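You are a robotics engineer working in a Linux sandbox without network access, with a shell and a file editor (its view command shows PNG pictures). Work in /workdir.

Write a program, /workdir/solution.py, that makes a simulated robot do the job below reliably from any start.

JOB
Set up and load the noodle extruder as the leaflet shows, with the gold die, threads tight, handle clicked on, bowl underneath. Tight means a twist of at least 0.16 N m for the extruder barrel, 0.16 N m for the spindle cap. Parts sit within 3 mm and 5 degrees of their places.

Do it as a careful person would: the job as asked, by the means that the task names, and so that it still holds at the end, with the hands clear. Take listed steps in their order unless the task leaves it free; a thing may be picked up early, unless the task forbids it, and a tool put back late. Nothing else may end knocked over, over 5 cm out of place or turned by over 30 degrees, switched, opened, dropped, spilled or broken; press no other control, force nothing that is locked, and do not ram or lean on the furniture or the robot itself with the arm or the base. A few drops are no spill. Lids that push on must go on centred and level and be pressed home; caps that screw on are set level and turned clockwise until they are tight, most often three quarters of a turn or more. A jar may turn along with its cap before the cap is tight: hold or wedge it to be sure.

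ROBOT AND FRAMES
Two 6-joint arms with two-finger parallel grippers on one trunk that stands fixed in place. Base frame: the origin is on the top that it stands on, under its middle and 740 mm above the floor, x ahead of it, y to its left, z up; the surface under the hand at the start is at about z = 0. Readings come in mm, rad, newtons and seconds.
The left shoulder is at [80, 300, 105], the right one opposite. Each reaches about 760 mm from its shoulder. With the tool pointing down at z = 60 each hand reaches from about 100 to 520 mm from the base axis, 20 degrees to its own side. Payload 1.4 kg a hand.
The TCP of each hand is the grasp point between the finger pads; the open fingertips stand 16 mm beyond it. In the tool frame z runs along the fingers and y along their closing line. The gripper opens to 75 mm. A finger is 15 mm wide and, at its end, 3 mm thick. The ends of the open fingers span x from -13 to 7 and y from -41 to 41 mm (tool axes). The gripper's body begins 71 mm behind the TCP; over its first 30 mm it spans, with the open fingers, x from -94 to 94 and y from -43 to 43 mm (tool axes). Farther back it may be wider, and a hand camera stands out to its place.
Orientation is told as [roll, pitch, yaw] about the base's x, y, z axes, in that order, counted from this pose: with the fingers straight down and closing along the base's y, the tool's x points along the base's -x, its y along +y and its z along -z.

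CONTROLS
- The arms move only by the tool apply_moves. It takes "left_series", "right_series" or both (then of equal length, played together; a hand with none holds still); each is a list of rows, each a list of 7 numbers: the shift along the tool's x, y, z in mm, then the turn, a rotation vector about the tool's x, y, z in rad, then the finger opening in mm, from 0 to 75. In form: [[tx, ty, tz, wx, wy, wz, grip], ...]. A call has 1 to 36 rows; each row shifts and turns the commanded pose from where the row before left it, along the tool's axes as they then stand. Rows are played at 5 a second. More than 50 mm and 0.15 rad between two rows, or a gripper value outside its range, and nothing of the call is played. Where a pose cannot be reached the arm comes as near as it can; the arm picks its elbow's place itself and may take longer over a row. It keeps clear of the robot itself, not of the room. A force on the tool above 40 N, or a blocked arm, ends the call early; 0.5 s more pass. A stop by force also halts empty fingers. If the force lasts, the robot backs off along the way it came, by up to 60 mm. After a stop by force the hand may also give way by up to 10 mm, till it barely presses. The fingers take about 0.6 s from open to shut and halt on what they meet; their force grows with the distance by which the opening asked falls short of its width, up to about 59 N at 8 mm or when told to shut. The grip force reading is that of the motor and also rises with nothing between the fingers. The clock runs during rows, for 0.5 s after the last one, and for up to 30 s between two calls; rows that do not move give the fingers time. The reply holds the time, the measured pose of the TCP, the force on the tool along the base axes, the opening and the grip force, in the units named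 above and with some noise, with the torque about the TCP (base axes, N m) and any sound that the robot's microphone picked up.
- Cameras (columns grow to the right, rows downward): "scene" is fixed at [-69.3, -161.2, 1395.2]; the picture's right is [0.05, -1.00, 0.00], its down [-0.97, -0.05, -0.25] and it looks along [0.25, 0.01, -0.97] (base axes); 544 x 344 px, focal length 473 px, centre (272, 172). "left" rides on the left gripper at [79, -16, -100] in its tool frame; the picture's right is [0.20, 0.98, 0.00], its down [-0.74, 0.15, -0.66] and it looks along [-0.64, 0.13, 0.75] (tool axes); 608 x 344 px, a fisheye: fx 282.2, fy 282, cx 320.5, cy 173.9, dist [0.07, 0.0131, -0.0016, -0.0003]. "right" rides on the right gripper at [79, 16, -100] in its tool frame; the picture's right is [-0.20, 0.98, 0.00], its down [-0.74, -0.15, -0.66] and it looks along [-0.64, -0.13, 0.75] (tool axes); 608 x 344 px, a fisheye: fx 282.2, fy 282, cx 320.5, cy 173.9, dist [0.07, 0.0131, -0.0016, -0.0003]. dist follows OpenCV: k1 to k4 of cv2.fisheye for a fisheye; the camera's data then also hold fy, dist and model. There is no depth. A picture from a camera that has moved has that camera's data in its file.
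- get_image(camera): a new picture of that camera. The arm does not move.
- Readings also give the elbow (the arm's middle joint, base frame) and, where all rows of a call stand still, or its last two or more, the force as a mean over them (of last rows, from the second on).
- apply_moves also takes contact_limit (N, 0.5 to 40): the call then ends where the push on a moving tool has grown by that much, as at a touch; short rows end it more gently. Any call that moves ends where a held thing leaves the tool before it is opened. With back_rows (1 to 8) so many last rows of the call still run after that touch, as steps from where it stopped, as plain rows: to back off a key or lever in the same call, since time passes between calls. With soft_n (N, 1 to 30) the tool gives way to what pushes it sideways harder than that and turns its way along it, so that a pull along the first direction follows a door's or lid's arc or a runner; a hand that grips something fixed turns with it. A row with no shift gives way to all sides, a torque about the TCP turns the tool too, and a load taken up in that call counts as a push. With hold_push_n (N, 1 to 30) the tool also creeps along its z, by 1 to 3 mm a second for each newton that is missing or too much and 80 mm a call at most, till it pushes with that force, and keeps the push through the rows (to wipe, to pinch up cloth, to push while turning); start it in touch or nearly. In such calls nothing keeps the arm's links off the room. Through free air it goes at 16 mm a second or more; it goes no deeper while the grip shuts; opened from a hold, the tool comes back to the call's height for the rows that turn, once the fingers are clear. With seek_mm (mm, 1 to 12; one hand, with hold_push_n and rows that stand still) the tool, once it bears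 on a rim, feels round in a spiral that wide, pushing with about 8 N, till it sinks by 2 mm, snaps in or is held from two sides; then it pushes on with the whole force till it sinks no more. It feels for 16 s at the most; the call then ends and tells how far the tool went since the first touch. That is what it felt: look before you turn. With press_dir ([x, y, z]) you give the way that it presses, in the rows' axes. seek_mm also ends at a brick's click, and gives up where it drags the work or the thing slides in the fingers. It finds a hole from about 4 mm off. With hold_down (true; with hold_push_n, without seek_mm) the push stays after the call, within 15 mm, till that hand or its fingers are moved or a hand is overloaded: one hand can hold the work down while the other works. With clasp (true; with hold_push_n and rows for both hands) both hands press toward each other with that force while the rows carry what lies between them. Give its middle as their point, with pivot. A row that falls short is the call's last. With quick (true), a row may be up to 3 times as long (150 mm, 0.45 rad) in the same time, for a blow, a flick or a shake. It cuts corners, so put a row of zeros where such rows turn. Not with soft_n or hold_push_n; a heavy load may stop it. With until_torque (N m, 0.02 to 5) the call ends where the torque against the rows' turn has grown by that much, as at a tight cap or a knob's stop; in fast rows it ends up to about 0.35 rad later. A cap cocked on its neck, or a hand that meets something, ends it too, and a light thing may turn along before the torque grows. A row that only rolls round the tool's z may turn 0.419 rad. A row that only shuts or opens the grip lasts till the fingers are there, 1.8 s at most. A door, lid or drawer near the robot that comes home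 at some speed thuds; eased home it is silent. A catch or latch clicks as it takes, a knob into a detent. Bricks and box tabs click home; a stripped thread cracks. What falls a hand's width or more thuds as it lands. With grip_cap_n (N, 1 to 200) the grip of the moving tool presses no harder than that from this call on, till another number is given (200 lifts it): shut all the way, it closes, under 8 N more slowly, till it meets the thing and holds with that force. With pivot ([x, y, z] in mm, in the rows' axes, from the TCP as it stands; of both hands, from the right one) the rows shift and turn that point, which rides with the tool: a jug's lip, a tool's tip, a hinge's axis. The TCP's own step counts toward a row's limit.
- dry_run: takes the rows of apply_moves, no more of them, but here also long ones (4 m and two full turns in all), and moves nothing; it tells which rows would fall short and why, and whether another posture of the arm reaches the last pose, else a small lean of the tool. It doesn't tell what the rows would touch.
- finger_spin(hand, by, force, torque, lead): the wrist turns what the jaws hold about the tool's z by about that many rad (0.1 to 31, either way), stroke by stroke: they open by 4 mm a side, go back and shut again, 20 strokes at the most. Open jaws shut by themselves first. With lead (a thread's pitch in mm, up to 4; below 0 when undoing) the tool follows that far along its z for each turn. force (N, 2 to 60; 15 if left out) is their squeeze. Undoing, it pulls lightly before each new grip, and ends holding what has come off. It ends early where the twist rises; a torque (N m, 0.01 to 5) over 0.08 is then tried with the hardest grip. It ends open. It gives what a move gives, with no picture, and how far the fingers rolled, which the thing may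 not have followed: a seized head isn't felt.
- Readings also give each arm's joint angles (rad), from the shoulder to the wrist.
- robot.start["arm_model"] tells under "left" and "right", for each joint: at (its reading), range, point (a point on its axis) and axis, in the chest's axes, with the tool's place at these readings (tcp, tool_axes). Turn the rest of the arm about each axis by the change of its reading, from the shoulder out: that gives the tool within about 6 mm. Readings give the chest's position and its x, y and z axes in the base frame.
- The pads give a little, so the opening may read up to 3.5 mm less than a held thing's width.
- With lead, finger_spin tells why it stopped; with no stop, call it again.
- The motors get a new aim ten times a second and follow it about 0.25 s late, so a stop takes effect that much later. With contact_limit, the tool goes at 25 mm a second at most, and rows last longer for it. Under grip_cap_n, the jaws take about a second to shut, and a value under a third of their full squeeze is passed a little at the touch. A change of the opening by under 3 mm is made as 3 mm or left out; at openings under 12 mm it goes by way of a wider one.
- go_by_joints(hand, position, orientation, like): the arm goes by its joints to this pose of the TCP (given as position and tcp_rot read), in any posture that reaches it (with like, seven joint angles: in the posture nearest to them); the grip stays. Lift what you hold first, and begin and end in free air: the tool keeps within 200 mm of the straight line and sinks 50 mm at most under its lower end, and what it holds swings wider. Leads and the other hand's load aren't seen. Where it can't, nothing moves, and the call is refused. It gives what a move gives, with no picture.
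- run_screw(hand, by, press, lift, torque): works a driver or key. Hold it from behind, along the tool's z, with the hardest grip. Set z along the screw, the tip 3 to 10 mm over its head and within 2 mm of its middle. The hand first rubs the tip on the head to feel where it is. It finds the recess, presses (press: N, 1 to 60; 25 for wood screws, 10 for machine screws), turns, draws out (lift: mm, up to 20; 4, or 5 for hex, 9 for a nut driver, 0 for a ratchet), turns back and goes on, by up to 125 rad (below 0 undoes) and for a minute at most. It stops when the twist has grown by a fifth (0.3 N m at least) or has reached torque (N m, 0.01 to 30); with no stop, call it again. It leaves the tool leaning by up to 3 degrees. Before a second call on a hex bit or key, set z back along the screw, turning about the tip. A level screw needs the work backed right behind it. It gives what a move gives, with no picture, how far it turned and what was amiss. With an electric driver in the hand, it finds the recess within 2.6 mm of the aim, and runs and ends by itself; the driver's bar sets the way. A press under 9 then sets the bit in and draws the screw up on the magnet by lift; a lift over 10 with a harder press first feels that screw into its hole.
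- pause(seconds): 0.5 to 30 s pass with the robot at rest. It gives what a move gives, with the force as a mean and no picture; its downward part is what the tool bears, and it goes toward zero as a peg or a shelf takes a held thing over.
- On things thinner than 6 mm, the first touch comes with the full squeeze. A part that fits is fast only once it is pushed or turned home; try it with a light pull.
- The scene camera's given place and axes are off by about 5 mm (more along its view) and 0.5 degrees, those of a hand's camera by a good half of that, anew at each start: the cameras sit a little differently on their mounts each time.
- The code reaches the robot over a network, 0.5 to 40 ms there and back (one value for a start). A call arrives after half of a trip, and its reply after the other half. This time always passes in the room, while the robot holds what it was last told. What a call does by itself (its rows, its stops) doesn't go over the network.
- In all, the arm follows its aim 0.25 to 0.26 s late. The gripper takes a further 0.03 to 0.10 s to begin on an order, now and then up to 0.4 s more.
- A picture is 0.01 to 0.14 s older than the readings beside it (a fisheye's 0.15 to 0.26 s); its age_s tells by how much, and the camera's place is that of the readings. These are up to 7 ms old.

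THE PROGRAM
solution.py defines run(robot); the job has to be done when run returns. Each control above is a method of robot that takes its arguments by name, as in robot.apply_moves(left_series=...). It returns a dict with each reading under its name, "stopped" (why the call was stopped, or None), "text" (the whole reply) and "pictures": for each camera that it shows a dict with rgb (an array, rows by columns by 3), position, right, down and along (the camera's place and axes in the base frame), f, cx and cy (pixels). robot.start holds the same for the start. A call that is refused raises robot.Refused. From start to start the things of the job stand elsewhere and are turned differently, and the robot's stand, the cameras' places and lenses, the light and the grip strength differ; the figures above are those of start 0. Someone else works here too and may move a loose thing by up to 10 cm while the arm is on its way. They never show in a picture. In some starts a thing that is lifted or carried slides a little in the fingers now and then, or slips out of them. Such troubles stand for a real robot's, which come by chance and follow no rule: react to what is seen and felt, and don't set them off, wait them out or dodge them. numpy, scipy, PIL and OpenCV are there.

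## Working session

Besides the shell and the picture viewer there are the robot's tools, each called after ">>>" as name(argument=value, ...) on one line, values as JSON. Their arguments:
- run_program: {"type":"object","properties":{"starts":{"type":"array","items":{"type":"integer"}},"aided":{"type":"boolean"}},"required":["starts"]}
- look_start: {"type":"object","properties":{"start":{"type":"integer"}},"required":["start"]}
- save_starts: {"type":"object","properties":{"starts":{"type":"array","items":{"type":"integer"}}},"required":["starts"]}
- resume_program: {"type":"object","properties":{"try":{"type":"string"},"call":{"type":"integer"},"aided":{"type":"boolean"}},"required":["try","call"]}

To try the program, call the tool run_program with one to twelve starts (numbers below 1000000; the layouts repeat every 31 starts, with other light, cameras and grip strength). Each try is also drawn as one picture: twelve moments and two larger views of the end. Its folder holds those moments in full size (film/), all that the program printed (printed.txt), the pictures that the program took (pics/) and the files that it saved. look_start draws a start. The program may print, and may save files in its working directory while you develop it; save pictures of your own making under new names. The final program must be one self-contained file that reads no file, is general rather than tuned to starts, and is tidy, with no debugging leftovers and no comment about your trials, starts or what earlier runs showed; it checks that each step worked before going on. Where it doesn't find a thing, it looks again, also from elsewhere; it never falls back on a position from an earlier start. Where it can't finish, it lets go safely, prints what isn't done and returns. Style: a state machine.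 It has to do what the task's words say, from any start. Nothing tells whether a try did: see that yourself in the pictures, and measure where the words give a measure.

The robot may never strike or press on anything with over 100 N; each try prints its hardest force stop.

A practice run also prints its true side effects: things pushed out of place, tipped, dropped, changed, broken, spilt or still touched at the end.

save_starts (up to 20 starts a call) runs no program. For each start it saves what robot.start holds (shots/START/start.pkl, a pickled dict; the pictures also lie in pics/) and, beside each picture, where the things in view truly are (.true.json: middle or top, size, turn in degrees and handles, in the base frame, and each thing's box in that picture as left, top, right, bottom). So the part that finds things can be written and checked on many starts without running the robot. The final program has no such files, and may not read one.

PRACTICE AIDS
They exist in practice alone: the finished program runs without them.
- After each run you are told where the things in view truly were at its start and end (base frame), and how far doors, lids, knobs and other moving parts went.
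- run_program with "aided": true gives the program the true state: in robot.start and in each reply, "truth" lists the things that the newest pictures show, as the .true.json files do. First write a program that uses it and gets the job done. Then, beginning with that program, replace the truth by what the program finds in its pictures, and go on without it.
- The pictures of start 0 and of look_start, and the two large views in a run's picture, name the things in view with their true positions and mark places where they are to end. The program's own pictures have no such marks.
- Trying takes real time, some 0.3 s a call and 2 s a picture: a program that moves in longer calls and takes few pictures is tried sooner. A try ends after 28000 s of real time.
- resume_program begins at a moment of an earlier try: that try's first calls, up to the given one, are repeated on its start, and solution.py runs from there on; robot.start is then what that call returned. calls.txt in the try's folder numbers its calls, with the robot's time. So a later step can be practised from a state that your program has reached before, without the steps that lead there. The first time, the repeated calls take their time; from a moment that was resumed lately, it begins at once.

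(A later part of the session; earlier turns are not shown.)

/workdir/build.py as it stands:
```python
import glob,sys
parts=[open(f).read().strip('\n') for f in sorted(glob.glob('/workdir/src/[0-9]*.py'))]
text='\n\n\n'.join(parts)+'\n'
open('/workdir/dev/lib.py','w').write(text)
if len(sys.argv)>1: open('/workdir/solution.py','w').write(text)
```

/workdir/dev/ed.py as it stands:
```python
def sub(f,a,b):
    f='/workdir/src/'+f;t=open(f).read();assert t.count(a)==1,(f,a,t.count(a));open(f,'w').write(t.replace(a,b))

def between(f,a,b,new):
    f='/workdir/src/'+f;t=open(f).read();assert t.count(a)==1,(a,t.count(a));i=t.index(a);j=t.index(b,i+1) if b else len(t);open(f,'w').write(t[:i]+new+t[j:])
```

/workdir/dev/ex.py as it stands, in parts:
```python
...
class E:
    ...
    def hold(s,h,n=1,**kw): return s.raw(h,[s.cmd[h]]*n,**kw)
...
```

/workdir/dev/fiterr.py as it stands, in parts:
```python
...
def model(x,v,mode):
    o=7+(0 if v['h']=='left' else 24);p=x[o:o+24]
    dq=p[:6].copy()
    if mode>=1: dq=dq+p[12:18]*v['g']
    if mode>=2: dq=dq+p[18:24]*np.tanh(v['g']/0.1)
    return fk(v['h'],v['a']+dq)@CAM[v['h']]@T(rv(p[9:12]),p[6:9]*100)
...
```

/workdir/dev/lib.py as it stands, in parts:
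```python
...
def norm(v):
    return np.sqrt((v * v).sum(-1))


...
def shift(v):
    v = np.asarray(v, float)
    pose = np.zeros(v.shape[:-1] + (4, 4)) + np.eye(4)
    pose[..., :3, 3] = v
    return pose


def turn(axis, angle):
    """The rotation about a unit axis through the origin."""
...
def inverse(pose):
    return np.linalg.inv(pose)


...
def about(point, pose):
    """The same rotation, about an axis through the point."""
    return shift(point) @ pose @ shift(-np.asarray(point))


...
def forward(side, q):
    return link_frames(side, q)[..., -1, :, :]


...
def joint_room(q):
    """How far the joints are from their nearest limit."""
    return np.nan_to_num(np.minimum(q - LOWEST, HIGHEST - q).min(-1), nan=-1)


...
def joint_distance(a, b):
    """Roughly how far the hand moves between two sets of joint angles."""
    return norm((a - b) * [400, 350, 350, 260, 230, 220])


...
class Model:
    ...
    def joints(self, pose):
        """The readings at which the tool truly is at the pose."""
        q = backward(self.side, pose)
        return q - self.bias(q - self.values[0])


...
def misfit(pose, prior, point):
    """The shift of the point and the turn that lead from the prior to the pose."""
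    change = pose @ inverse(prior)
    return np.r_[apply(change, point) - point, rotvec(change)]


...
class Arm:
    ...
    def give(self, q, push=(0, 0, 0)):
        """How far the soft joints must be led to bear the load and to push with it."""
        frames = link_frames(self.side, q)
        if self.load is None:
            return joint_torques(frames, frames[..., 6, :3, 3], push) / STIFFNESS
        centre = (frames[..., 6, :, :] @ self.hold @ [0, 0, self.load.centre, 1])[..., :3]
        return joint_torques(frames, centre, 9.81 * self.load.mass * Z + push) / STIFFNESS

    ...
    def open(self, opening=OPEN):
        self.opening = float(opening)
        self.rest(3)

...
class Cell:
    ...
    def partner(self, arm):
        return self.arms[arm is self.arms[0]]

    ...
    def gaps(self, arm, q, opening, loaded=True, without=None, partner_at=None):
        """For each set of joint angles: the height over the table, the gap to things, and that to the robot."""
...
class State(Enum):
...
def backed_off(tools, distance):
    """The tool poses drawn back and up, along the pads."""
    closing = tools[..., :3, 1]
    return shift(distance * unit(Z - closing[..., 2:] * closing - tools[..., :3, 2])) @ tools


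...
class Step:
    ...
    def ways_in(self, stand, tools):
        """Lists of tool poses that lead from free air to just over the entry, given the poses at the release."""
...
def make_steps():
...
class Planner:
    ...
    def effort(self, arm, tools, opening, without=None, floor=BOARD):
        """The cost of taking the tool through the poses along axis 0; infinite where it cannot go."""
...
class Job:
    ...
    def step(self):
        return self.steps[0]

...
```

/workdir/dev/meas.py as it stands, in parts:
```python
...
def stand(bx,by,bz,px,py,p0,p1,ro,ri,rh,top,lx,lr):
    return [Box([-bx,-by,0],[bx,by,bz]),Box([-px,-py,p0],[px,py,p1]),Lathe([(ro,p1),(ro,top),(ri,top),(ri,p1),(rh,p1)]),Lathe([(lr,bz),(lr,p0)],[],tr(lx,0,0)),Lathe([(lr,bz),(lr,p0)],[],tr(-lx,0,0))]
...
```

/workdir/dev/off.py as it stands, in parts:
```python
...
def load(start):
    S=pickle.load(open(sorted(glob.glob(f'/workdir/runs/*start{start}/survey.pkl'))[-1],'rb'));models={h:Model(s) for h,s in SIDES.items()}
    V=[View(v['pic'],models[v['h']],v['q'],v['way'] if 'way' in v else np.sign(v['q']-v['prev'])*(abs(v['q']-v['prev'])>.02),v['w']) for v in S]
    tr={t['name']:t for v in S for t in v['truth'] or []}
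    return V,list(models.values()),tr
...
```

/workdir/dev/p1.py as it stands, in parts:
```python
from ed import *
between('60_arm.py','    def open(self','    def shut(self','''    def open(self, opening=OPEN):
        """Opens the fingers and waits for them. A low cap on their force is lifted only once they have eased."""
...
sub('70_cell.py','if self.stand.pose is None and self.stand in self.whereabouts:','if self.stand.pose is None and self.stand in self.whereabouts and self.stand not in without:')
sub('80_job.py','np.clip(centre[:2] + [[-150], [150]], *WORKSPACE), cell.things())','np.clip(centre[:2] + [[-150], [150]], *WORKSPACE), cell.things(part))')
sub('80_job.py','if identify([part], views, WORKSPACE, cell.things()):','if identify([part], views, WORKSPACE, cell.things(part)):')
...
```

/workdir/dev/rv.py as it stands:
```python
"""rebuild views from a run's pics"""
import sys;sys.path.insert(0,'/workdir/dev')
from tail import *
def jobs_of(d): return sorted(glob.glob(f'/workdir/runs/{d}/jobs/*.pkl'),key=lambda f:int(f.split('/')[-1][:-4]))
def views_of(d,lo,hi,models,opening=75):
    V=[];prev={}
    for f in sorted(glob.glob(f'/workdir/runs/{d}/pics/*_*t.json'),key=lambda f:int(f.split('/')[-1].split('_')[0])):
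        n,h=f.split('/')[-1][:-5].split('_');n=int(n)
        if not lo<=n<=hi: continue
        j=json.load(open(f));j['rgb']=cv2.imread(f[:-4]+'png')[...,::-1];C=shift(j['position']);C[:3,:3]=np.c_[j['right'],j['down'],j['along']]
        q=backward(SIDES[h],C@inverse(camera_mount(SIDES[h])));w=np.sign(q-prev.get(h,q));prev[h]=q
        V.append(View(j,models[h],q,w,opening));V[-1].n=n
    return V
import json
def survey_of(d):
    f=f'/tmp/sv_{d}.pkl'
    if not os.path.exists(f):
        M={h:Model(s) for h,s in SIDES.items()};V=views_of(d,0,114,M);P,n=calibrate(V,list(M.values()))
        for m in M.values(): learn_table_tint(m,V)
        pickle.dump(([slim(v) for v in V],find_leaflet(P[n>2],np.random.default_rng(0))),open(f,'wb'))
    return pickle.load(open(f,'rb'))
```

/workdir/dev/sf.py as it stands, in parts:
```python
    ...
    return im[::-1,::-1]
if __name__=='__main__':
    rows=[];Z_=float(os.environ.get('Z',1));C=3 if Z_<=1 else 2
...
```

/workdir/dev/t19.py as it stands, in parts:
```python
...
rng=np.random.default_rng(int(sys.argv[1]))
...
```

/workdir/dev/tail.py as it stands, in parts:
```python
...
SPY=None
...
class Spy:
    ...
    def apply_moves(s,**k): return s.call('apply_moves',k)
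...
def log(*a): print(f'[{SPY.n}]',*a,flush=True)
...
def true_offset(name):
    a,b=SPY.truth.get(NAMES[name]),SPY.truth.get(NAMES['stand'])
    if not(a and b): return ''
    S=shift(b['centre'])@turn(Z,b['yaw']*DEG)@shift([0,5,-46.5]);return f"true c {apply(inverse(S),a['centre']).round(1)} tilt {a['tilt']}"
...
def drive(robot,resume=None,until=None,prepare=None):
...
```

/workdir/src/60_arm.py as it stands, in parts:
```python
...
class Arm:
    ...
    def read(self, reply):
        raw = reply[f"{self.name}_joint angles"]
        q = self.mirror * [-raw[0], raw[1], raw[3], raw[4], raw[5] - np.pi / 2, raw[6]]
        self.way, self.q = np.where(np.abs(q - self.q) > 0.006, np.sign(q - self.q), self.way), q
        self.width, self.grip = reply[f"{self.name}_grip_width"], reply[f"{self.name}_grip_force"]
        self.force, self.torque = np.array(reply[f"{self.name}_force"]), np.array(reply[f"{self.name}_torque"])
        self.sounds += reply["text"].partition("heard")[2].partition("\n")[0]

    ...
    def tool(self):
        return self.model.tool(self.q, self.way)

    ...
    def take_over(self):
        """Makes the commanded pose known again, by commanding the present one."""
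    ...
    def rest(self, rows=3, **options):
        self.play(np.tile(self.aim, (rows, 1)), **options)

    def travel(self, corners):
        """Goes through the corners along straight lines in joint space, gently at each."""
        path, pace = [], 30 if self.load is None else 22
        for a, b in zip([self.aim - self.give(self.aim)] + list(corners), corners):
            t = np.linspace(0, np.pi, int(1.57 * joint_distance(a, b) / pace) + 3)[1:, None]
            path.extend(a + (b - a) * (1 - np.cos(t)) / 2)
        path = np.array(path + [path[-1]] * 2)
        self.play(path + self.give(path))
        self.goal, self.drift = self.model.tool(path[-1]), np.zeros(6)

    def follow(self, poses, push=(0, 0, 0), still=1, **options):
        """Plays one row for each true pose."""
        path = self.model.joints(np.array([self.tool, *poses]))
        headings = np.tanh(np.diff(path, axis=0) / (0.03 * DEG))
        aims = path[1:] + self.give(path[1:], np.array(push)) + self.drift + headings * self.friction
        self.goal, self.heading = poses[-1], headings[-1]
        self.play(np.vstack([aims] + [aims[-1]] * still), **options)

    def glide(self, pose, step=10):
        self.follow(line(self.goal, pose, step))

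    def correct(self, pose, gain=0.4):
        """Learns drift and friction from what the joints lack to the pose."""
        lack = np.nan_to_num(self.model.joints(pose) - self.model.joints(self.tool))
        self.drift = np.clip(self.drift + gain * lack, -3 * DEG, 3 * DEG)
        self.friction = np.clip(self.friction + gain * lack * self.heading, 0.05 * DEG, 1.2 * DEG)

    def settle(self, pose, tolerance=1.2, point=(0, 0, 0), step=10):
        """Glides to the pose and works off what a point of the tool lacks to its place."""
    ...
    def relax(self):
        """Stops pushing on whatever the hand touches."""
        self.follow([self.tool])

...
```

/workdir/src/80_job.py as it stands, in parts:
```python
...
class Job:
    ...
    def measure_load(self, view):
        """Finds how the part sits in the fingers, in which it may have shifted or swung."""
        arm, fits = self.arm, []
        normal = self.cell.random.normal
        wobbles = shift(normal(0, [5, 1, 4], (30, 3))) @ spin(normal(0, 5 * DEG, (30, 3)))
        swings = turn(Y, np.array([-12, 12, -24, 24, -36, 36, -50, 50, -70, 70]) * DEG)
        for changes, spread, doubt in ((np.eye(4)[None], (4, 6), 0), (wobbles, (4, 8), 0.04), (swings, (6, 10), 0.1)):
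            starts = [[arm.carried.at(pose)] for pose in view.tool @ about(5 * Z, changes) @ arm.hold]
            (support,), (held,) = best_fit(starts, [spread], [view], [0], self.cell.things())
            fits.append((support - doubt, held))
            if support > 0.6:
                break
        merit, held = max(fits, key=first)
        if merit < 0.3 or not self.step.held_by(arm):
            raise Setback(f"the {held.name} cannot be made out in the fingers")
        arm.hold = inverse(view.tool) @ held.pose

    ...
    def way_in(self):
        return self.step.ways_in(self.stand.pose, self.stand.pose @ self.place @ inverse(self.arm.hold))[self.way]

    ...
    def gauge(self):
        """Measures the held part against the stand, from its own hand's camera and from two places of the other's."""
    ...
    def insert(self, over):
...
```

```bash
cd /workdir; cut -c1-260 runs/041_start63/out.txt
```

```text
[118]   TEXT time: 0.8
[118]   TEXT left_position: [396.9, 296.4, 116.8]
[118]   TEXT left_tcp_rot: [-0.005, 0.014, 0.0]
[118]   TEXT left_force: [0.0, -0.5, 0.3]
[118]   TEXT left_torque: [0.01, -0.01, 0.01]
[118]   TEXT left_grip_width: 75.0
[118]   TEXT left_grip_force: 0.0
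[118]   TEXT left_joint angles: [0.009, 0.44, 0.0, 1.321, 1.395, 1.566, 0.007]
[118]   TEXT left_elbow: [192.0, 299.0, 344.1]
[118]   TEXT right_position: [397.2, -296.2, 121.8]
[118]   TEXT right_tcp_rot: [0.007, 0.023, 0.002]
[118]   TEXT right_force: [1.0, -0.3, -0.3]
[118]   TEXT right_torque: [-0.03, -0.01, 0.0]
[118]   TEXT right_grip_width: 75.0
[118]   TEXT right_grip_force: 0.1
[118]   TEXT right_joint angles: [0.009, 0.452, 0.0, 1.285, 1.428, 1.564, 0.005]
[118]   TEXT right_elbow: [194.9, -299.0, 342.0]
[118]   TEXT chest position: [-0.0, 0.0, 105.2]
[118]   TEXT chest axes: [[1.0, 0.0, 0.0], [0.0, 1.0, 0.0], [0.0, 0.0, 1.0]]
[119]   TEXT left_mean force: [1.44, -0.34, 2.18]
[119]   TEXT right_mean force: [0.13, 0.14, 0.02]
[119]   TEXT left joints allow a turn about the tool's z of: [2.269, -2.269]
[121]   TEXT right joints allow a turn about the tool's z of: [2.269, -2.269]
[121] == PICK piston t=11 real=0 cpu=1
[121]   plan right lean 45 relay False
[122]    lag right [ 0.2  0.1 -0.3  0.3 -0.1 -0.1] [ 290. -357.  221.]
[124]    lag right [ 0.1 -0.  -0.2 -0.   0.4 -0.1] [  66. -152.   92.]
[125]    lag right [ 0.1 -0.  -0.2 -0.   0.4 -0.1] [  66. -152.   92.]
[126]   TEXT taken
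[126]   fit#1 n2 piston 0.75 d[-1.1  1.4  1. ] r0.7
[127]    lag right [ 0.1 -0.  -0.3  0.2 -0.2 -0.1] [  78. -143.   55.]
[128]    lag right [ 0.1 -0.  -0.3  0.2 -0.2 -0.1] [  78. -143.   55.]
[129]   fit#2 n2 piston 0.78 d[ 0.6 -0.4 -0.4] r0.2
[130]    lag right [ 0.2 -0.1 -0.5  0.5 -0.2 -0.1] [  86. -138.   32.]
[130]   settled [-0.4 -0.3  0.3]
[131]    lag right [ 0.1  0.  -0.2  0.2  0.1 -0.1] [  86. -138.   31.]
[132]    lag right [ 0.1  0.  -0.2  0.2  0.1 -0.1] [  86. -138.   31.]
[132]   shut right 14.9 (0.1, 16.6)
[133]    lag right [ 0.  -0.1  0.6 -0.3  0.3  0.1] [  86. -138.   77.]
[134]    lag right [ 0.1 -0.   0.5 -0.3  0.3 -0.1] [  86. -138.   77.]
[135]   fit#3 n1 piston 0.69 d[0.  0.1 1.2] r0.7
[135] == CARRY piston t=40 real=31 cpu=2
[136]    lag left [ 0.5  1.5 -0.6  2.4  0.6 -3.9] [227. 224. 204.]
[137]    lag left [ 0.5  1.5 -0.6  2.4  0.6 -3.9] [227. 224. 204.]
[138]   fit#4 n2 stand 0.77 d[ 1.   0.  -0.7] r0.2
[140]    lag right [ 0.4 -0.4  0.8  0.2 -0.6 -0.5] [273. 141. 218.]
[141]    lag left [ 0.5  1.5 -0.5  2.4  0.6 -3.9] [227. 224. 203.]
[143]    lag left [ 0.5  0.2 -0.   0.6 -0.4 -1.1] [329. 264. 193.]
[144]    lag left [ 0.5  0.2 -0.   0.6 -0.4 -1.1] [329. 264. 193.]
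[146]    lag right [ 0.4 -0.3  0.7  0.2 -0.6 -0.5] [273. 142. 218.]
[147]   fit#5 n1 piston 0.46 d[ 0.2  0.9 -0.2] r0.4
[147]   fit#6 n30 piston 0.50 d[ 0.8  3.1 -8. ] r4.0
[147]   fit#7 n10 piston 0.47 d[-0.9 -2.2 -0.8] r11.9
[147]   fit#8 n1 stand 0.76 d[2.1 3.9 4.5] r0.4 piston 0.82 d[-0.  -0.1 -0.1] r1.8
Traceback (most recent call last):
  File "/workdir/dev/tail.py", line 102, in drive
    state=job.advance(state)
  File "/workdir/dev/lib.py", line 1494, in advance
    return getattr(self, state.name.lower())()
           ~~~~~~~~~~~~~~~~~~~~~~~~~~~~~~~~~^^
  File "/workdir/dev/lib.py", line 1672, in carry
    self.gauge()
    ~~~~~~~~~~^^
  File "/workdir/dev/lib.py", line 1698, in gauge
    self.stand.pose = self.fit_closely(stand, held, [own, *others], [arm.hand])
                      ~~~~~~~~~~~~~~~~^^^^^^^^^^^^^^^^^^^^^^^^^^^^^^^^^^^^^^^^^
  File "/workdir/dev/tail.py", line 47, in g
    r=f(*a,**k);after(r,*a,**k);return r
  File "/workdir/dev/lib.py", line 1706, in fit_closely
    fit_edges([top, part], [(1, 0.1), (2, 4)], views, [0] + [1] * (len(views) - 1), (3, 2.5, 2, 1.5, 1.5),
    ~~~~~~~~~^^^^^^^^^^^^^^^^^^^^^^^^^^^^^^^^^^^^^^^^^^^^^^^^^^^^^^^^^^^^^^^^^^^^^^^^^^^^^^^^^^^^^^^^^^^^^
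  File "/workdir/dev/lib.py", line 769, in fit_edges
    points, pixels, normals = visible_edges(view, part, others, 3 if reach < 4 else 4)
                              ~~~~~~~~~~~~~^^^^^^^^^^^^^^^^^^^^^^^^^^^^^^^^^^^^^^^^^^^
  File "/workdir/dev/lib.py", line 722, in visible_edges
    points, along = part.edges(view.eye, spacing * norm(part.middle - view.eye) / view.focal[0])
                    ~~~~~~~~~~^^^^^^^^^^^^^^^^^^^^^^^^^^^^^^^^^^^^^^^^^^^^^^^^^^^^^^^^^^^^^^^^^^
  File "/workdir/dev/lib.py", line 649, in edges
    points, along = map(np.vstack, zip(*(shape.edges(own_eye, step) for shape in self.shapes)))
    ^^^^^^^^^^^^^
ValueError: not enough values to unpack (expected 2, got 0)
[147] END ['piston', 'cap', 'handle', 'bowl'] t=73 real=86
```

```bash
cd /workdir/dev; cat > /tmp/a.py <<'E'
from rv import *
for f in jobs_of('040_start63'):
    job,state,n,truth=pickle.load(open(f,'rb'))
    if n<330: continue
    for a in job.cell.arms[1:]:
        m=misfit(forward(a.side,a.q),forward(a.side,a.aim-a.give(a.aim)),forward(a.side,a.q)[:3,3])
        print(n,state.name,a.name,'q',(a.q/DEG).round(),'lag',((a.q-a.aim+a.give(a.aim))/DEG).round(1),'cart',m[:3].round(1),(m[3:]/DEG).round(1),'drift',(a.drift/DEG).round(1))
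E
PYTHONPATH=. python3 /tmp/a.py
```

```text
Traceback (most recent call last):
  File "/tmp/a.py", line 1, in <module>
    from rv import *
  File "/workdir/dev/rv.py", line 3, in <module>
    from tail import *
  File "/workdir/dev/tail.py", line 5, in <module>
    import lib
  File "/workdir/dev/lib.py", line 18, in <module>
    import cv2
ModuleNotFoundError: No module named 'cv2'
```

```bash
cd /workdir/dev; cp /tmp/a.py t39.py; python3 t39.py
```

```text
333 CHECK right q [-15. -20. 100.  70.   1.   0.] lag [-0.2  0.1 -0.2  0.2  0.5  0.2] cart [0.1 0.6 0.3] [0.4 0.  0.2] drift [0. 0. 0. 0. 0. 0.]
340 PICK right q [44. 28. 68. 66. 46. -2.] lag [-0.3 -0.5  0.3  0.2 -0.1 -0.1] cart [ 0.6 -2.6  1.6] [-0.1  0.  -0.4] drift [0. 0. 0. 0. 0. 0.]
355 CARRY right q [ 59. -19. 131.  30. -29. -31.] lag [ 0.1 -0.3  0.6 -0.5  0.  -0.3] cart [-0.8 -0.4 -1.6] [ 0.3  0.  -0.2] drift [-0.3  0.1  0.1 -0.3  0.   0.3]
374 SEAT right q [62. 23. 62. 50.  7. 10.] lag [-0.1 -0.7  0.4 -0.2  0.1  0.2] cart [-0.3 -1.8  4. ] [ 0.5 -0.3  0.1] drift [-0.1  0.3 -0.2 -0.   0.   0. ]
414 CHECK right q [61. 19. 67. 49.  8. 11.] lag [ 0.2  0.1  0.3 -0.2 -0.2 -0.6] cart [-1.6  1.  -2. ] [-0.1  0.3 -0.4] drift [-0.3  0.1  0.5 -0.5 -0.   0.3]
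421 PICK right q [ 46.  12.  86.  68.  36. -89.] lag [ 0.5 -0.6 -0.4  0.3  0.3 -0.3] cart [-4.1  1.2  6.4] [ 0.7 -0.1  0.4] drift [0. 0. 0. 0. 0. 0.]
445 CARRY right q [114. -29. 140.  67. -48. -88.] lag [ 0.8  1.5 -2.8  1.6 -0.6  0.5] cart [-3.3  6.  10.2] [-0.2 -0.8  1.1] drift [-0.3  0.   2.1 -1.1  0.2 -0.5]
468 RECOVER right q [61. 21. 63. 47. 12. 14.] lag [ 2.3  2.4 -6.6  4.1 -1.4 -0.1] cart [-12.3  12.   12.9] [-0.4 -0.7  1.2] drift [-2.1 -1.9  3.  -3.   1.2  0.1]
469 CARRY right q [63. 24. 56. 51. 12. 14.] lag [ 1.9  2.2 -7.2  4.2 -0.9 -0.1] cart [-11.3   9.2  18.3] [ 0.4 -0.8  1.1] drift [0. 0. 0. 0. 0. 0.]
495 RECOVER right q [64. 18. 76. 38.  2.  6.] lag [ 2.   1.7 -5.5  4.  -1.2 -0.2] cart [-10.8  10.2  13.7] [-0.5 -0.5  1. ] drift [-2.1 -1.5  3.  -3.   1.2  0.1]
496 CARRY right q [66. 19. 70. 41.  1.  6.] lag [ 2.2  1.  -5.4  3.5 -1.1 -0. ] cart [-13.6   9.3  19.3] [ 0.5 -1.   1.3] drift [0. 0. 0. 0. 0. 0.]
517 RECOVER right q [61. 22. 63. 48. 12. 14.] lag [ 2.5  2.3 -5.9  3.1 -1.6 -0.2] cart [-12.1  13.7  12.4] [ 0.  -1.   1.2] drift [-1.2 -1.8  3.  -2.9  1.1  0. ]
518 CARRY right q [63. 24. 56. 53. 10. 14.] lag [ 2.1  2.1 -7.2  4.2 -1.  -0.1] cart [-12.4   9.5  19.1] [ 0.5 -1.   1.2] drift [0. 0. 0. 0. 0. 0.]
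539 RECOVER right q [63. 20. 66. 45.  3.  6.] lag [ 2.4  2.1 -5.9  4.  -1.6 -0.1] cart [-13.4  11.1  11.8] [-0.7 -0.8  1.2] drift [-2.1 -1.6  3.  -3.   1.2  0.1]
540 CARRY right q [66. 22. 60. 49.  2.  6.] lag [ 2.2  1.8 -6.1  3.6 -1.3 -0. ] cart [-13.    9.4  16.9] [ 0.3 -1.1  1.2] drift [0. 0. 0. 0. 0. 0.]
561 RECOVER right q [63. 21. 63. 47.  3.  6.] lag [ 2.4  2.6 -6.5  4.4 -1.2 -0. ] cart [-13.9  11.9  10.3] [-0.9 -0.5  1.5] drift [-2.1 -1.9  3.  -3.   1.2  0. ]
562 CARRY right q [66. 23. 56. 51.  1.  5.] lag [ 2.2  1.8 -6.9  4.1 -1.3 -0.2] cart [-14.1   8.6  20.2] [ 0.6 -1.   1.2] drift [0. 0. 0. 0. 0. 0.]
583 RECOVER right q [63. 20. 66. 45.  4.  5.] lag [ 2.5  1.3 -6.3  3.7 -1.  -0. ] cart [-15.2  11.6  22.1] [ 0.8 -1.2  1.7] drift [-1.9 -1.4  3.  -3.   1.2 -0. ]
584 CARRY right q [65. 22. 60. 49.  3.  5.] lag [ 2.2  1.9 -6.5  3.5 -1.1 -0.1] cart [-12.9  10.7  18.6] [ 0.7 -1.1  1.3] drift [0. 0. 0. 0. 0. 0.]
```

```bash
cd /workdir/dev; cat > /tmp/e3.py <<'E'
import sys;sys.path.insert(0,'/workdir/dev')
from ed import *
sub('80_job.py','(wobbles, (4, 8), 0.04), (swings, (6, 10), 0.1)','(wobbles, (4, 8), 0.08), (swings, (6, 10), 0.12)')
sub('60_arm.py','''        path, pace = [], 30''','''        if joint_distance(self.q + self.give(self.q), self.aim) > 12:
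            self.take_over()
        path, pace = [], 30''')
E
python3 /tmp/e3.py; cd ..; python3 build.py; cat > solution.py <<'E'
import sys;sys.path.insert(0,'/workdir/dev')
from tail import *
import tail
def depth(arm,over): return (over[:3,3]-arm.tool[:3,3])[2]
def touch(arm,over):
    aim=0
    while depth(arm,over)<10 and aim<depth(arm,over)+4:
        if depth(arm,over)<5 and aim: arm.correct(shift(-aim*Z)@over)
        aim+=2;arm.follow([shift(-aim*Z)@over],still=0)
    arm.rest(1)
    return depth(arm,over)
def builtin(arm,over,f,mm):
    d=arm.tool[:3,:3].T@-Z
    r=tail.SPY.apply_moves(**{f'{arm.name}_series':[[0,0,0,0,0,0,arm.opening]]*2},hold_push_n=f,seek_mm=mm,press_dir=d.tolist())
    arm.read(r);log('   ',[l for l in r['text'].split('\n') if not l.startswith(('left','right','chest','time'))],arm.force);arm.take_over()
def spiral(arm,over,press,R,turns,per):
    z=depth(arm,over);t=np.arange(1,turns*per+1)/per;rad=R[0]+(R[1]-R[0])*t/turns
    o=np.c_[rad*np.cos(2*np.pi*t),rad*np.sin(2*np.pi*t),np.full(len(t),-z)];tr=[]
    for ch in np.array_split(o,len(o)//3):
        arm.follow(shift(ch)@over,np.array([0,0,-press+1e-3]),still=0);tr.append((arm.tool[:3,3]-over[:3,3]).round(1).tolist())
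        if depth(arm,over)>z+3: break
    log('    trace',len(tr),tr)
def prep(job,state):
    arm=job.arm;rng=np.random.default_rng(1)
    S={'A':lambda o:builtin(arm,o,4,4),'B':lambda o:spiral(arm,o,2.0,(1,6),8,6),'C':lambda o:spiral(arm,o,2.99,(2,7),6,12)}
    for k in range(21):
        name='ABC'[k%3]
        try:
            job.gauge();over,foot=job.way_in()[-1],arm.hold[:3,3]
            a=rng.uniform(0,6.3);off=rng.uniform(1,2.5)*np.array([np.cos(a),np.sin(a),0]);over=shift(off)@over
            arm.settle(over,0.6,foot,4);z=touch(arm,over);t=tail.SPY.t
            if z<10: S[name](over)
            log('RESULT',name,off.round(1),round(z,1),round(depth(arm,over),1),'dt',round(tail.SPY.t-t),true_offset('handle'))
            arm.relax();arm.goal=arm.tool;arm.glide(shift((depth(arm,over)+1)*Z)@arm.tool,3)
            if 'snap' in arm.sounds: break
        except Setback as e: log('SETBACK',e)
    return State.END
def run(robot): drive(robot,'/workdir/runs/040_start66/jobs/727.pkl',None,prep)
E
(cd dev; nohup python3 t19.py 0 $(seq 100 119) 0 > /tmp/t19.out 2>&1 &)
```

```text
(no output)
```

>>> resume_program(try="040_start66", call=727, aided=true)

```text
start 66: the program ran to its end; ended at 2360 s after 585 calls; force stops 0; side effects: nx dough broken; nx handle is still touched; picture: runs/042_start66/film.png
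truly, at the start (base frame, mm): noodle extruder stand middle [256.0, -61.0, 47.0], turned -94.0 degrees; round hole die middle [378.0, 277.0, 19.0], turned 139.0 degrees; buckwheat dough roll middle [360.0, -256.0, 39.0], turned 158.0 degrees; extruder piston middle [285.0, -269.0, 20.0], turned 178.0 degrees; blue noodle bowl middle [295.0, -447.0, 26.0], turned -90.0 degrees; extruder barrel middle [445.0, 91.0, 28.0], turned -2.0 degrees; spindle cap middle [232.0, 59.0, 21.0], turned -84.0 degrees; spindle handle middle [300.0, -351.0, 19.0], turned -90.0 degrees; extruder parts board middle [314.0, 273.0, 4.0], turned -93.0 degrees; dough board middle [300.0, -345.0, 4.0], turned -90.0 degrees; slotted die middle [310.0, 402.0, 19.0], turned -93.0 degrees; noodle extruder leaflet middle [573.0, -67.0, 133.0], turned -90.0 degrees; purple towel middle [641.0, -490.0, 23.0], its own corners [[645.0, -409.0, 3.0], [530.0, -507.0, 9.0], [741.0, -549.0, 3.0], [609.0, -416.0, 48.0]], 27% lying open
truly, at the end (base frame, mm): noodle extruder stand middle [256.0, -61.0, 47.0], turned -94.0 degrees; blue noodle bowl middle [295.0, -447.0, 26.0], turned -90.0 degrees; extruder barrel middle [261.0, -61.0, 120.0], turned -33.0 degrees; spindle cap middle [261.0, -61.0, 193.0], turned -91.0 degrees; spindle handle middle [260.0, -62.0, 258.0], turned -73.0 degrees; noodle extruder leaflet middle [574.0, -68.0, 133.0], turned -90.0 degrees; extruder parts board middle [314.0, 273.0, 4.0], turned -93.0 degrees; dough board middle [300.0, -345.0, 4.0], turned -90.0 degrees; slotted die middle [310.0, 402.0, 19.0], turned -93.0 degrees
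truly, parts that move: noodle press thickness dial turns from 0 (shut) to 100 (open) degrees: 0 at the start, 0 to 0 on the way, 0 at the end
```

```bash
cd /workdir; grep -E "RESULT|SETBACK|trace|\['|STOP|heard|Trace|Error" runs/042_start66/out.txt | cut -c1-330; cat /tmp/t19.out | cut -c1-200
```

```text
[747] RESULT A [-2.4 -0.2  0. ] 12.1 12.1 dt 0 true c [  0.6   0.1 245.5] tilt 1
[782]     trace 16 [[0.3, -0.0, -7.1], [-0.5, -0.1, -7.0], [-1.3, -0.1, -6.6], [0.0, -0.5, -6.6], [-0.0, -0.6, -7.3], [0.5, -0.1, -7.3], [-0.7, -0.2, -6.8], [0.1, 0.3, -6.8], [-2.2, -0.7, -7.0], [2.0, 0.8, -6.7], [-0.3, 0.2, -6.7], [3.2, 0.9, -6.9], [0.4, -0.0, -7.1], [2.9, 0.2, -6.9], [-1.2, -0.2, -7.0], [2.9, 0.3, -7.4]]
[782] RESULT B [1.5 1.9 0. ] 7.1 7.4 dt 18 true c [ -2.6   3.8 249.5] tilt 1
[829]     trace 24 [[-0.7, 0.5, -7.4], [-0.7, -0.1, -7.4], [0.2, -0.4, -7.4], [0.1, 0.7, -6.9], [-0.4, 0.5, -6.9], [-0.5, 0.4, -7.4], [-0.5, 0.3, -7.7], [0.5, 0.9, -7.4], [-0.1, 1.5, -6.8], [-0.5, 0.3, -7.5], [-0.4, 0.4, -7.2], [1.8, 1.4, -7.6], [0.6, 1.3, -7.2], [-1.6, -0.2, -7.0], [-1.4, -0.1, -7.2], [0.9, 0.6, -6.9], [-0.4, 0
[829] RESULT C [-0.6  1.5  0. ] 7.3 16.1 dt 27 true c [ -0.3  -0.  240.5] tilt 2
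[851]   STOP stopped in row 2 (right hand): it sank and bears again, or is held from two sides; the commanded pose is now the measured one [0.01, -0.03, -0.06] [-0.03, -0.01, 0.0]
[851]     ['the right tool went since the first touch: [-0.5, 0.2, -9.7]', 'stopped in row 2 (right hand): it sank and bears again, or is held from two sides; the commanded pose is now the measured one'] [-0.5 -1.6 -1.4]
[852] RESULT A [ 0.8 -1.4  0. ] 9.0 18.4 dt 4 true c [  0.6   0.1 239.5] tilt 3
[869] RESULT B [-1.  -0.3  0. ] 12.7 12.7 dt 0 true c [  0.7  -0.9 244.5] tilt 1
[890] RESULT C [ 0.1 -1.8  0. ] 11.8 11.8 dt 0 true c [  0.6   0.1 244.5] tilt 1
[910]     ['the right tool went since the first touch: [-7.0, -3.1, -1.0]'] [1.9 1.5 5.7]
[911] RESULT A [-1.1  1.9  0. ] 7.7 9.0 dt 18 true c [  1.1  -6.9 249.5] tilt 9
[941]     trace 8 [[1.0, 1.1, -6.8], [0.4, 1.0, -7.8], [0.2, 0.8, -7.9], [1.0, 1.4, -7.5], [0.1, 0.6, -7.5], [1.0, 0.9, -7.6], [-0.9, -1.3, -9.2], [0.7, -0.5, -12.8]]
[941] RESULT B [-0.6  1.6  0. ] 7.4 12.8 dt 9 true c [ -0.3  -0.  243.5] tilt 1
[978]     trace 15 [[-0.3, 0.3, -7.0], [-0.4, 0.1, -7.5], [0.5, -1.1, -7.8], [-0.1, -0.2, -7.2], [-0.6, 0.2, -7.7], [-0.6, -0.3, -7.4], [0.5, -1.0, -7.2], [0.9, -0.4, -6.9], [0.3, -0.6, -7.0], [-0.9, -0.7, -7.4], [-0.7, -1.1, -7.5], [0.1, -0.7, -7.0], [0.1, -0.2, -7.0], [-0.8, -0.5, -6.8], [-1.3, -2.6, -12.3]]
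[978] RESULT C [1.1 1.2 0. ] 7.5 12.3 dt 17 true c [  0.6   0.1 244.5] tilt 1
[998] RESULT A [0.4 1.3 0. ] 13.9 13.9 dt 0 true c [ -0.3  -1.  242.5] tilt 0
[1040]     trace 16 [[0.0, 1.1, -7.1], [1.3, 1.1, -7.7], [1.0, 0.6, -7.2], [1.8, 2.0, -7.7], [0.3, 0.8, -7.2], [0.4, 1.0, -7.3], [0.2, 0.2, -7.4], [1.1, 0.7, -7.9], [0.2, -0.0, -7.9], [2.9, 0.7, -7.8], [-0.9, -0.4, -7.9], [2.1, 0.3, -7.0], [-1.3, -0.9, -7.6], [2.6, -0.2, -7.1], [-1.0, -1.0, -7.3], [3.4, -0.5, -7.0]]
[1040] RESULT B [ 0.  -1.4  0. ] 7.6 7.0 dt 18 true c [  2.4   3.2 249.5] tilt 1
[1082]     trace 21 [[-0.3, 1.0, -7.3], [-0.0, 0.7, -7.4], [0.3, 0.5, -7.1], [0.3, 1.6, -6.8], [-1.0, 1.9, -6.7], [-0.7, 0.2, -7.2], [-0.4, 0.4, -6.6], [-0.0, 0.9, -6.6], [-0.1, 1.2, -6.8], [-1.2, 0.3, -7.0], [-1.1, 0.3, -7.2], [0.2, 0.9, -7.1], [-0.5, 1.5, -7.0], [-2.7, -0.0, -7.0], [-2.4, 0.2, -7.1], [0.7, 1.1, -6.8], [-0.0, 1
[1082] RESULT C [-2.5  0.2  0. ] 7.3 14.8 dt 24 true c [ -0.3  -1.  242.5] tilt 1
[1103]     ['the right tool went since the first touch: [-5.4, -2.1, -1.6]'] [1.  2.5 7. ]
[1104] RESULT A [ 2.  -0.5  0. ] 6.7 8.5 dt 18 true c [  3.8  -1.7 249.5] tilt 9
[1122] RESULT B [-1.4 -0.4  0. ] 10.9 10.9 dt 0 true c [  0.6   0.1 246.5] tilt 1
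[1157]     trace 15 [[1.4, 1.3, -7.9], [0.6, -0.3, -8.3], [0.1, 0.9, -8.0], [0.5, 1.7, -7.9], [0.8, 1.7, -8.0], [-0.6, 0.6, -8.2], [-0.9, 0.2, -8.1], [0.6, 2.3, -7.7], [-0.1, 1.4, -7.8], [-1.0, 0.2, -8.4], [-1.6, 0.3, -8.5], [-0.1, 0.9, -7.9], [0.1, 0.7, -8.1], [-1.8, -0.8, -7.7], [-1.8, -2.2, -17.0]]
[1157] RESULT C [1.3 2.1 0. ] 7.9 17.0 dt 17 true c [  0.6   0.1 240.5] tilt 2
[1186]     ['the right tool went since the first touch: [-4.4, -1.5, -0.9]'] [-1.   0.9  9.4]
[1187] RESULT A [-1.2 -0.1  0. ] 7.9 8.8 dt 18 true c [  0.1  -6.  249.5] tilt 8
[1208] RESULT B [-1.5 -1.5  0. ] 11.9 11.9 dt 0 true c [  0.7  -0.9 244.5] tilt 1
[1232] RESULT C [-1.8 -1.6  0. ] 10.3 10.3 dt 0 true c [  0.6   0.1 246.5] tilt 1
[1255]     ['the right tool went since the first touch: [-2.6, -5.8, -0.9]'] [0.3 1.8 6.3]
[1256] RESULT A [1.7 0.4 0. ] 8.2 8.2 dt 18 true c [  4.5   2.3 250.5] tilt 9
[1279]     trace 5 [[0.3, 0.4, -6.9], [1.3, 0.0, -6.2], [-0.4, -0.2, -7.0], [1.3, -0.2, -8.5], [0.5, -0.5, -11.1]]
[1279] RESULT B [-1.1  0.3  0. ] 6.7 11.1 dt 6 true c [  0.7  -0.9 244.5] tilt 1
[1310]     trace 13 [[0.0, 1.2, -6.6], [-0.7, 1.0, -7.1], [0.4, 0.3, -7.5], [0.9, 1.9, -7.2], [0.5, 0.5, -6.7], [-0.2, 0.6, -7.1], [-0.4, 0.1, -7.3], [-0.4, 1.7, -7.0], [-0.1, 1.2, -7.7], [-0.4, 0.7, -7.0], [0.0, 0.4, -7.4], [1.1, 2.3, -8.1], [0.1, 2.4, -14.4]]
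[1310] RESULT C [-1.4 -1.8  0. ] 7.2 14.4 dt 15 true c [  0.6   0.1 242.5] tilt 1
[1312] END ['handle', 'bowl'] t=2360 real=0
100 [324.  10.] 3s gold l4 1.3 | barr l16 6.2 sl140 | doug r4 0.9 | pist r4 1.2 | cap l3 1.4 sr135 | hand r4 5.9 | bowl r1 1.4
101 [295. 105.] 3s gold l4 1.4 | barr l18 2.5 sl145 | doug r4 0.9 | pist r4 1.2 | cap l6 1.7 sl130 | hand l6 3.5 | bowl r1 1.2
102 [263.   1.] 10s gold l4 1.3 | barr l0 inf RELAY sr145 | doug r4 0.9 | pist r2 1.7 | cap l6 1.5 sr135 | hand r4 5.8 | bowl r1 1.8
103 [302. 210.] 10s gold l2 1.5 | barr l0 inf RELAY sl140 | doug l7 2.3 | pist l6 1.3 | cap l6 1.8 sl120 | hand l6 2.7 | bowl r1 1.4
104 [212.  72.] 3s gold l3 2.1 | barr l3 1.2 sl140 | doug r8 6.2 | pist r6 1.2 | cap l5 2.4 sr135 | hand r4 6.7 | bowl r0 1.8
105 [257.  29.] 3s gold l4 1.4 | barr l18 1.8 sl145 | doug r4 0.9 | pist r4 1.4 | cap l3 1.6 sl135 | hand r4 6.8 | bowl r0 1.7
106 [299. -92.] 3s gold l4 1.7 | barr r6 2.7 sr140 | doug r4 0.9 | pist r4 1.4 | cap l6 1.2 sl130 | hand r6 1.8 | bowl r1 1.8
107 [279.  44.] 3s gold l0 2.2 | barr l8 2.8 sl140 | doug r4 0.9 | pist r4 1.2 | cap l6 4.2 sr135 | hand r4 6.8 | bowl r0 2.1
108 [267.   3.] 11s gold l4 1.4 | barr l0 inf RELAY sr140 | doug r4 0.9 | pist r4 1.3 | cap l6 1.4 sr130 | hand r4 5.4 | bowl r1 1.5
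109 [305. 184.] 2s gold l4 1.4 | barr l18 6.3 sl140 | doug r6 1.5 | pist r6 1.4 | cap l6 2.1 sl125 | hand l6 2.5 | bowl r1 1.4
110 [295. 205.] 2s gold l2 1.5 | barr r18 2.2 sl140 | doug r6 1.1 | pist l6 1.8 | cap l3 1.5 sl120 | hand l6 2.2 | bowl r1 1.7
111 [274.  20.] 4s gold l4 1.3 | barr l6 1.6 sl140 | doug r4 0.9 | pist r6 1.2 | cap l6 2.3 sl135 | hand r0 inf RELAY | bowl r1 1.9
112 [319. 212.] 7s gold l4 1.4 | barr l6 3.4 sl140 | doug l4 0.9 | pist l6 1.6 | cap l0 inf RELAY sl125 | hand l6 2.2 | bowl r1 2.0
113 [281. 171.] 2s gold l2 1.5 | barr l4 1.7 sl135 | doug r4 1.0 | pist r8 1.2 | cap l6 2.3 sl120 | hand l6 2.8 | bowl r1 1.4
114 [269. 103.] 2s gold l4 1.4 | barr l16 1.7 sl140 | doug r4 0.8 | pist l6 2.3 | cap l4 1.1 sr130 | hand r6 3.2 | bowl r1 1.4
115 [ 298. -115.] 2s gold l5 2.6 | barr l8 4.7 sr140 | doug r4 1.0 | pist r4 1.5 | cap l6 1.3 sr130 | hand r6 2.0 | bowl r1 1.9
116 [282. 208.] 2s gold l4 1.5 | barr l4 2.4 sl130 | doug r8 1.9 | pist l4 1.5 | cap l4 1.5 sl120 | hand l6 3.5 | bowl r1 1.1
117 [320. 195.] 2s gold l2 1.6 | barr l4 1.2 sl145 | doug l4 0.9 | pist l4 2.4 | cap l6 1.8 sl125 | hand l6 2.6 | bowl r1 1.3
118 [280.  71.] 2s gold l4 1.3 | barr l14 0.9 sl140 | doug r4 1.1 | pist r4 1.3 | cap l3 1.9 sr130 | hand l6 4.3 | bowl r1 1.7
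119 [330. 222.] 2s gold l4 1.5 | barr l5 1.4 sl140 | doug l4 0.9 | pist l6 1.1 | cap l2 1.1 sl130 | hand l6 2.2 | bowl r1 1.4
0 [305. -34.] 3s gold l4 1.3 | barr l16 1.2 sr140 | doug r4 1.1 | pist r4 1.2 | cap l6 1.4 sr135 | hand r6 3.4 | bowl r1 1.3
```

```bash
cd /workdir/dev; cat > t40.py <<'E'
from rv import *
def report(job,hold,cants=(0,4,8,12)):
    cell,arm=job.cell,job.arm;step=[s for s in make_steps() if s.name=='bowl'][0];part=cell.parts['bowl'];stand=cell.stand.pose
    for cant in cants:
        places=shift(15*Z)@SPINS@about([-24.5,0,0],turn(Y,-cant*DEG));tools=stand@places@inverse(hold)
        cs=np.array([job.planner.effort(arm,way,step.width,part) for way in step.ways_in(stand,tools)]);c2=job.planner.effort(arm,[tools,backed_off(tools,45)],step.parting,part)
        tot=np.maximum(cs,c2);q=arm.model.joints(tools);ok=joint_room(q)>0
        g=np.full((36,3),-99.);g[ok]=cell.gaps(arm,q[ok],14,False,part,[PARK*cell.partner(arm).mirror])
        i=np.argsort(-np.minimum(g[:,1],joint_room(q)/DEG))[:3]
        print('   cant',cant,'cost %.1f'%tot.min(),np.unravel_index(tot.argmin(),tot.shape)[1],[(int(k),g[k].round().tolist(),round(joint_room(q[k])/DEG),round(cs[:,k].min(),1),round(c2[k],1)) for k in i])
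if __name__=='__main__':
  for r in sys.argv[1:]:
    for f in jobs_of(r):
        job,state,n,truth=pickle.load(open(f,'rb'))
        if job.steps and job.steps[0].name=='bowl' and state is State.CARRY:
            h=job.arm.hold;T=inverse(h)
            y=T[:3,1]*np.sign(T[2,1]);print(r,n,job.arm.name,job.cell.stand.pose[:2,3].round(),'w',job.arm.width,'tcp r,z',norm(T[:2,3]).round(1),T[2,3].round(1),'lean',(np.arcsin(y[2])/DEG).round(),'xup',T[2,0].round(2),'zup',T[2,2].round(2))
            report(job,h)
  for T in make_steps()[-1].holds: print('plan',norm(T[:2,3]).round(1),T[2,3].round(1),T[2,:3].round(2))
E
python3 t40.py 040_start{62,64,66,67,68,69} 2>&1 | sed 's/np.float64//g'
```

```text
040_start62 906 right [301. -28.] w 5.5 tcp r,z 42.1 28.8 lean 18.0 xup -0.59 zup -0.75
   cant 0 cost inf 0 [(6, [27.0, -7.0, 110.0], 42, (inf), (inf)), (5, [27.0, -7.0, 104.0], 47, (inf), (inf)), (4, [27.0, -7.0, 85.0], 52, (inf), (inf))]
   cant 4 cost 4.1 7 [(7, [26.0, -1.0, 106.0], 37, (1.4), (4.1)), (6, [25.0, -5.0, 110.0], 41, (5.5), (inf)), (5, [25.0, -5.0, 100.0], 47, (inf), (inf))]
   cant 8 cost 1.2 7 [(7, [24.0, 3.0, 105.0], 36, (0.9), (1.2)), (8, [24.0, 1.0, 108.0], 32, (1.1), (1.6)), (6, [24.0, -1.0, 101.0], 41, (1.5), (7.8))]
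   cant 12 cost 0.9 7 [(7, [22.0, 7.0, 102.0], 34, (0.9), (0.9)), (8, [22.0, 6.0, 107.0], 30, (0.9), (1.0)), (9, [22.0, 3.0, 112.0], 27, (1.0), (1.4))]
040_start64 732 right [315.  -3.] w 5.3 tcp r,z 43.4 28.7 lean 18.0 xup -0.62 zup -0.72
   cant 0 cost inf 0 [(6, [28.0, -7.0, 97.0], 46, (inf), (inf)), (5, [28.0, -7.0, 75.0], 51, (inf), (inf)), (4, [28.0, -7.0, 58.0], 58, (inf), (inf))]
   cant 4 cost 1.9 7 [(7, [26.0, 1.0, 101.0], 41, (1.3), (1.9)), (6, [26.0, -4.0, 90.0], 46, (2.2), (inf)), (5, [26.0, -6.0, 71.0], 52, (inf), (inf))]
   cant 8 cost 1.0 7 [(7, [25.0, 5.0, 91.0], 40, (0.9), (1.0)), (8, [25.0, 3.0, 107.0], 36, (1.0), (1.3)), (6, [24.0, 0.0, 79.0], 45, (1.2), (2.4))]
   cant 12 cost 0.9 8 [(7, [23.0, 6.0, 81.0], 39, (0.9), (0.9)), (8, [23.0, 6.0, 98.0], 34, (0.9), (0.9)), (6, [23.0, 4.0, 69.0], 45, (1.1), (1.1))]
040_start66 846 right [268. -54.] w 5.2 tcp r,z 41.5 28.9 lean 20.0 xup -0.59 zup -0.73
   cant 0 cost inf 0 [(8, [25.0, -6.0, 60.0], 30, (inf), (inf)), (7, [25.0, -7.0, 63.0], 33, (inf), (inf)), (6, [25.0, -7.0, 74.0], 38, (inf), (inf))]
   cant 4 cost 4.8 8 [(8, [24.0, -1.0, 60.0], 28, (1.5), (4.8)), (7, [23.0, -3.0, 64.0], 32, (2.4), (inf)), (9, [24.0, -4.0, 64.0], 25, (inf), (inf))]
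   cant 8 cost 1.4 8 [(8, [22.0, 3.0, 60.0], 26, (1.3), (1.4)), (7, [22.0, 1.0, 65.0], 32, (1.9), (1.7)), (9, [22.0, 1.0, 64.0], 22, (1.3), (2.1))]
   cant 12 cost 1.3 9 [(8, [21.0, 7.0, 61.0], 25, (1.3), (1.1)), (7, [20.0, 5.0, 66.0], 31, (1.9), (1.1)), (9, [21.0, 5.0, 64.0], 20, (1.3), (1.3))]
040_start67 765 right [246. 202.] w 5.8 tcp r,z 44.5 30.1 lean 18.0 xup -0.61 zup -0.73
   cant 0 cost inf 0 [(29, [25.0, -3.0, 39.0], 37, (1.6), (inf)), (28, [25.0, -4.0, 48.0], 48, (1.4), (inf)), (27, [25.0, -7.0, 58.0], 57, (5.1), (inf))]
   cant 4 cost 1.8 29 [(29, [24.0, 1.0, 42.0], 34, (1.0), (1.8)), (28, [24.0, 1.0, 52.0], 47, (0.9), (1.9)), (27, [24.0, -3.0, 63.0], 57, (1.2), (inf))]
   cant 8 cost 1.0 28 [(29, [22.0, 5.0, 45.0], 31, (0.8), (1.1)), (28, [22.0, 5.0, 57.0], 46, (0.7), (1.0)), (27, [22.0, 2.0, 69.0], 58, (0.8), (1.5))]
   cant 12 cost 0.9 28 [(29, [20.0, 8.0, 50.0], 29, (0.8), (1.1)), (28, [20.0, 8.0, 62.0], 46, (0.6), (0.9)), (27, [20.0, 6.0, 75.0], 58, (0.6), (0.9))]
040_start68 686 right [277.  52.] w 5.5 tcp r,z 43.7 29.1 lean 18.0 xup -0.63 zup -0.71
   cant 0 cost inf 0 [(29, [27.0, -4.0, 173.0], 49, (1.5), (inf)), (30, [27.0, -6.0, 165.0], 39, (6.0), (inf)), (28, [27.0, -7.0, 179.0], 53, (6.6), (inf))]
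   cant 4 cost 2.2 29 [(29, [25.0, 0.0, 175.0], 46, (0.9), (2.2)), (30, [25.0, -2.0, 165.0], 33, (1.3), (inf)), (28, [25.0, -2.0, 181.0], 50, (1.2), (inf))]
   cant 8 cost 1.0 29 [(29, [24.0, 4.0, 177.0], 42, (0.7), (1.0)), (28, [24.0, 2.0, 184.0], 46, (0.7), (1.4)), (30, [24.0, 2.0, 166.0], 27, (0.9), (1.9))]
   cant 12 cost 0.9 28 [(29, [22.0, 7.0, 180.0], 37, (0.6), (1.0)), (28, [22.0, 6.0, 187.0], 44, (0.6), (0.9)), (30, [22.0, 6.0, 167.0], 20, (0.9), (3.4))]
plan 45.6 30.5 [-0.57  0.45 -0.68]
plan 45.6 30.5 [-0.57 -0.45 -0.68]
```

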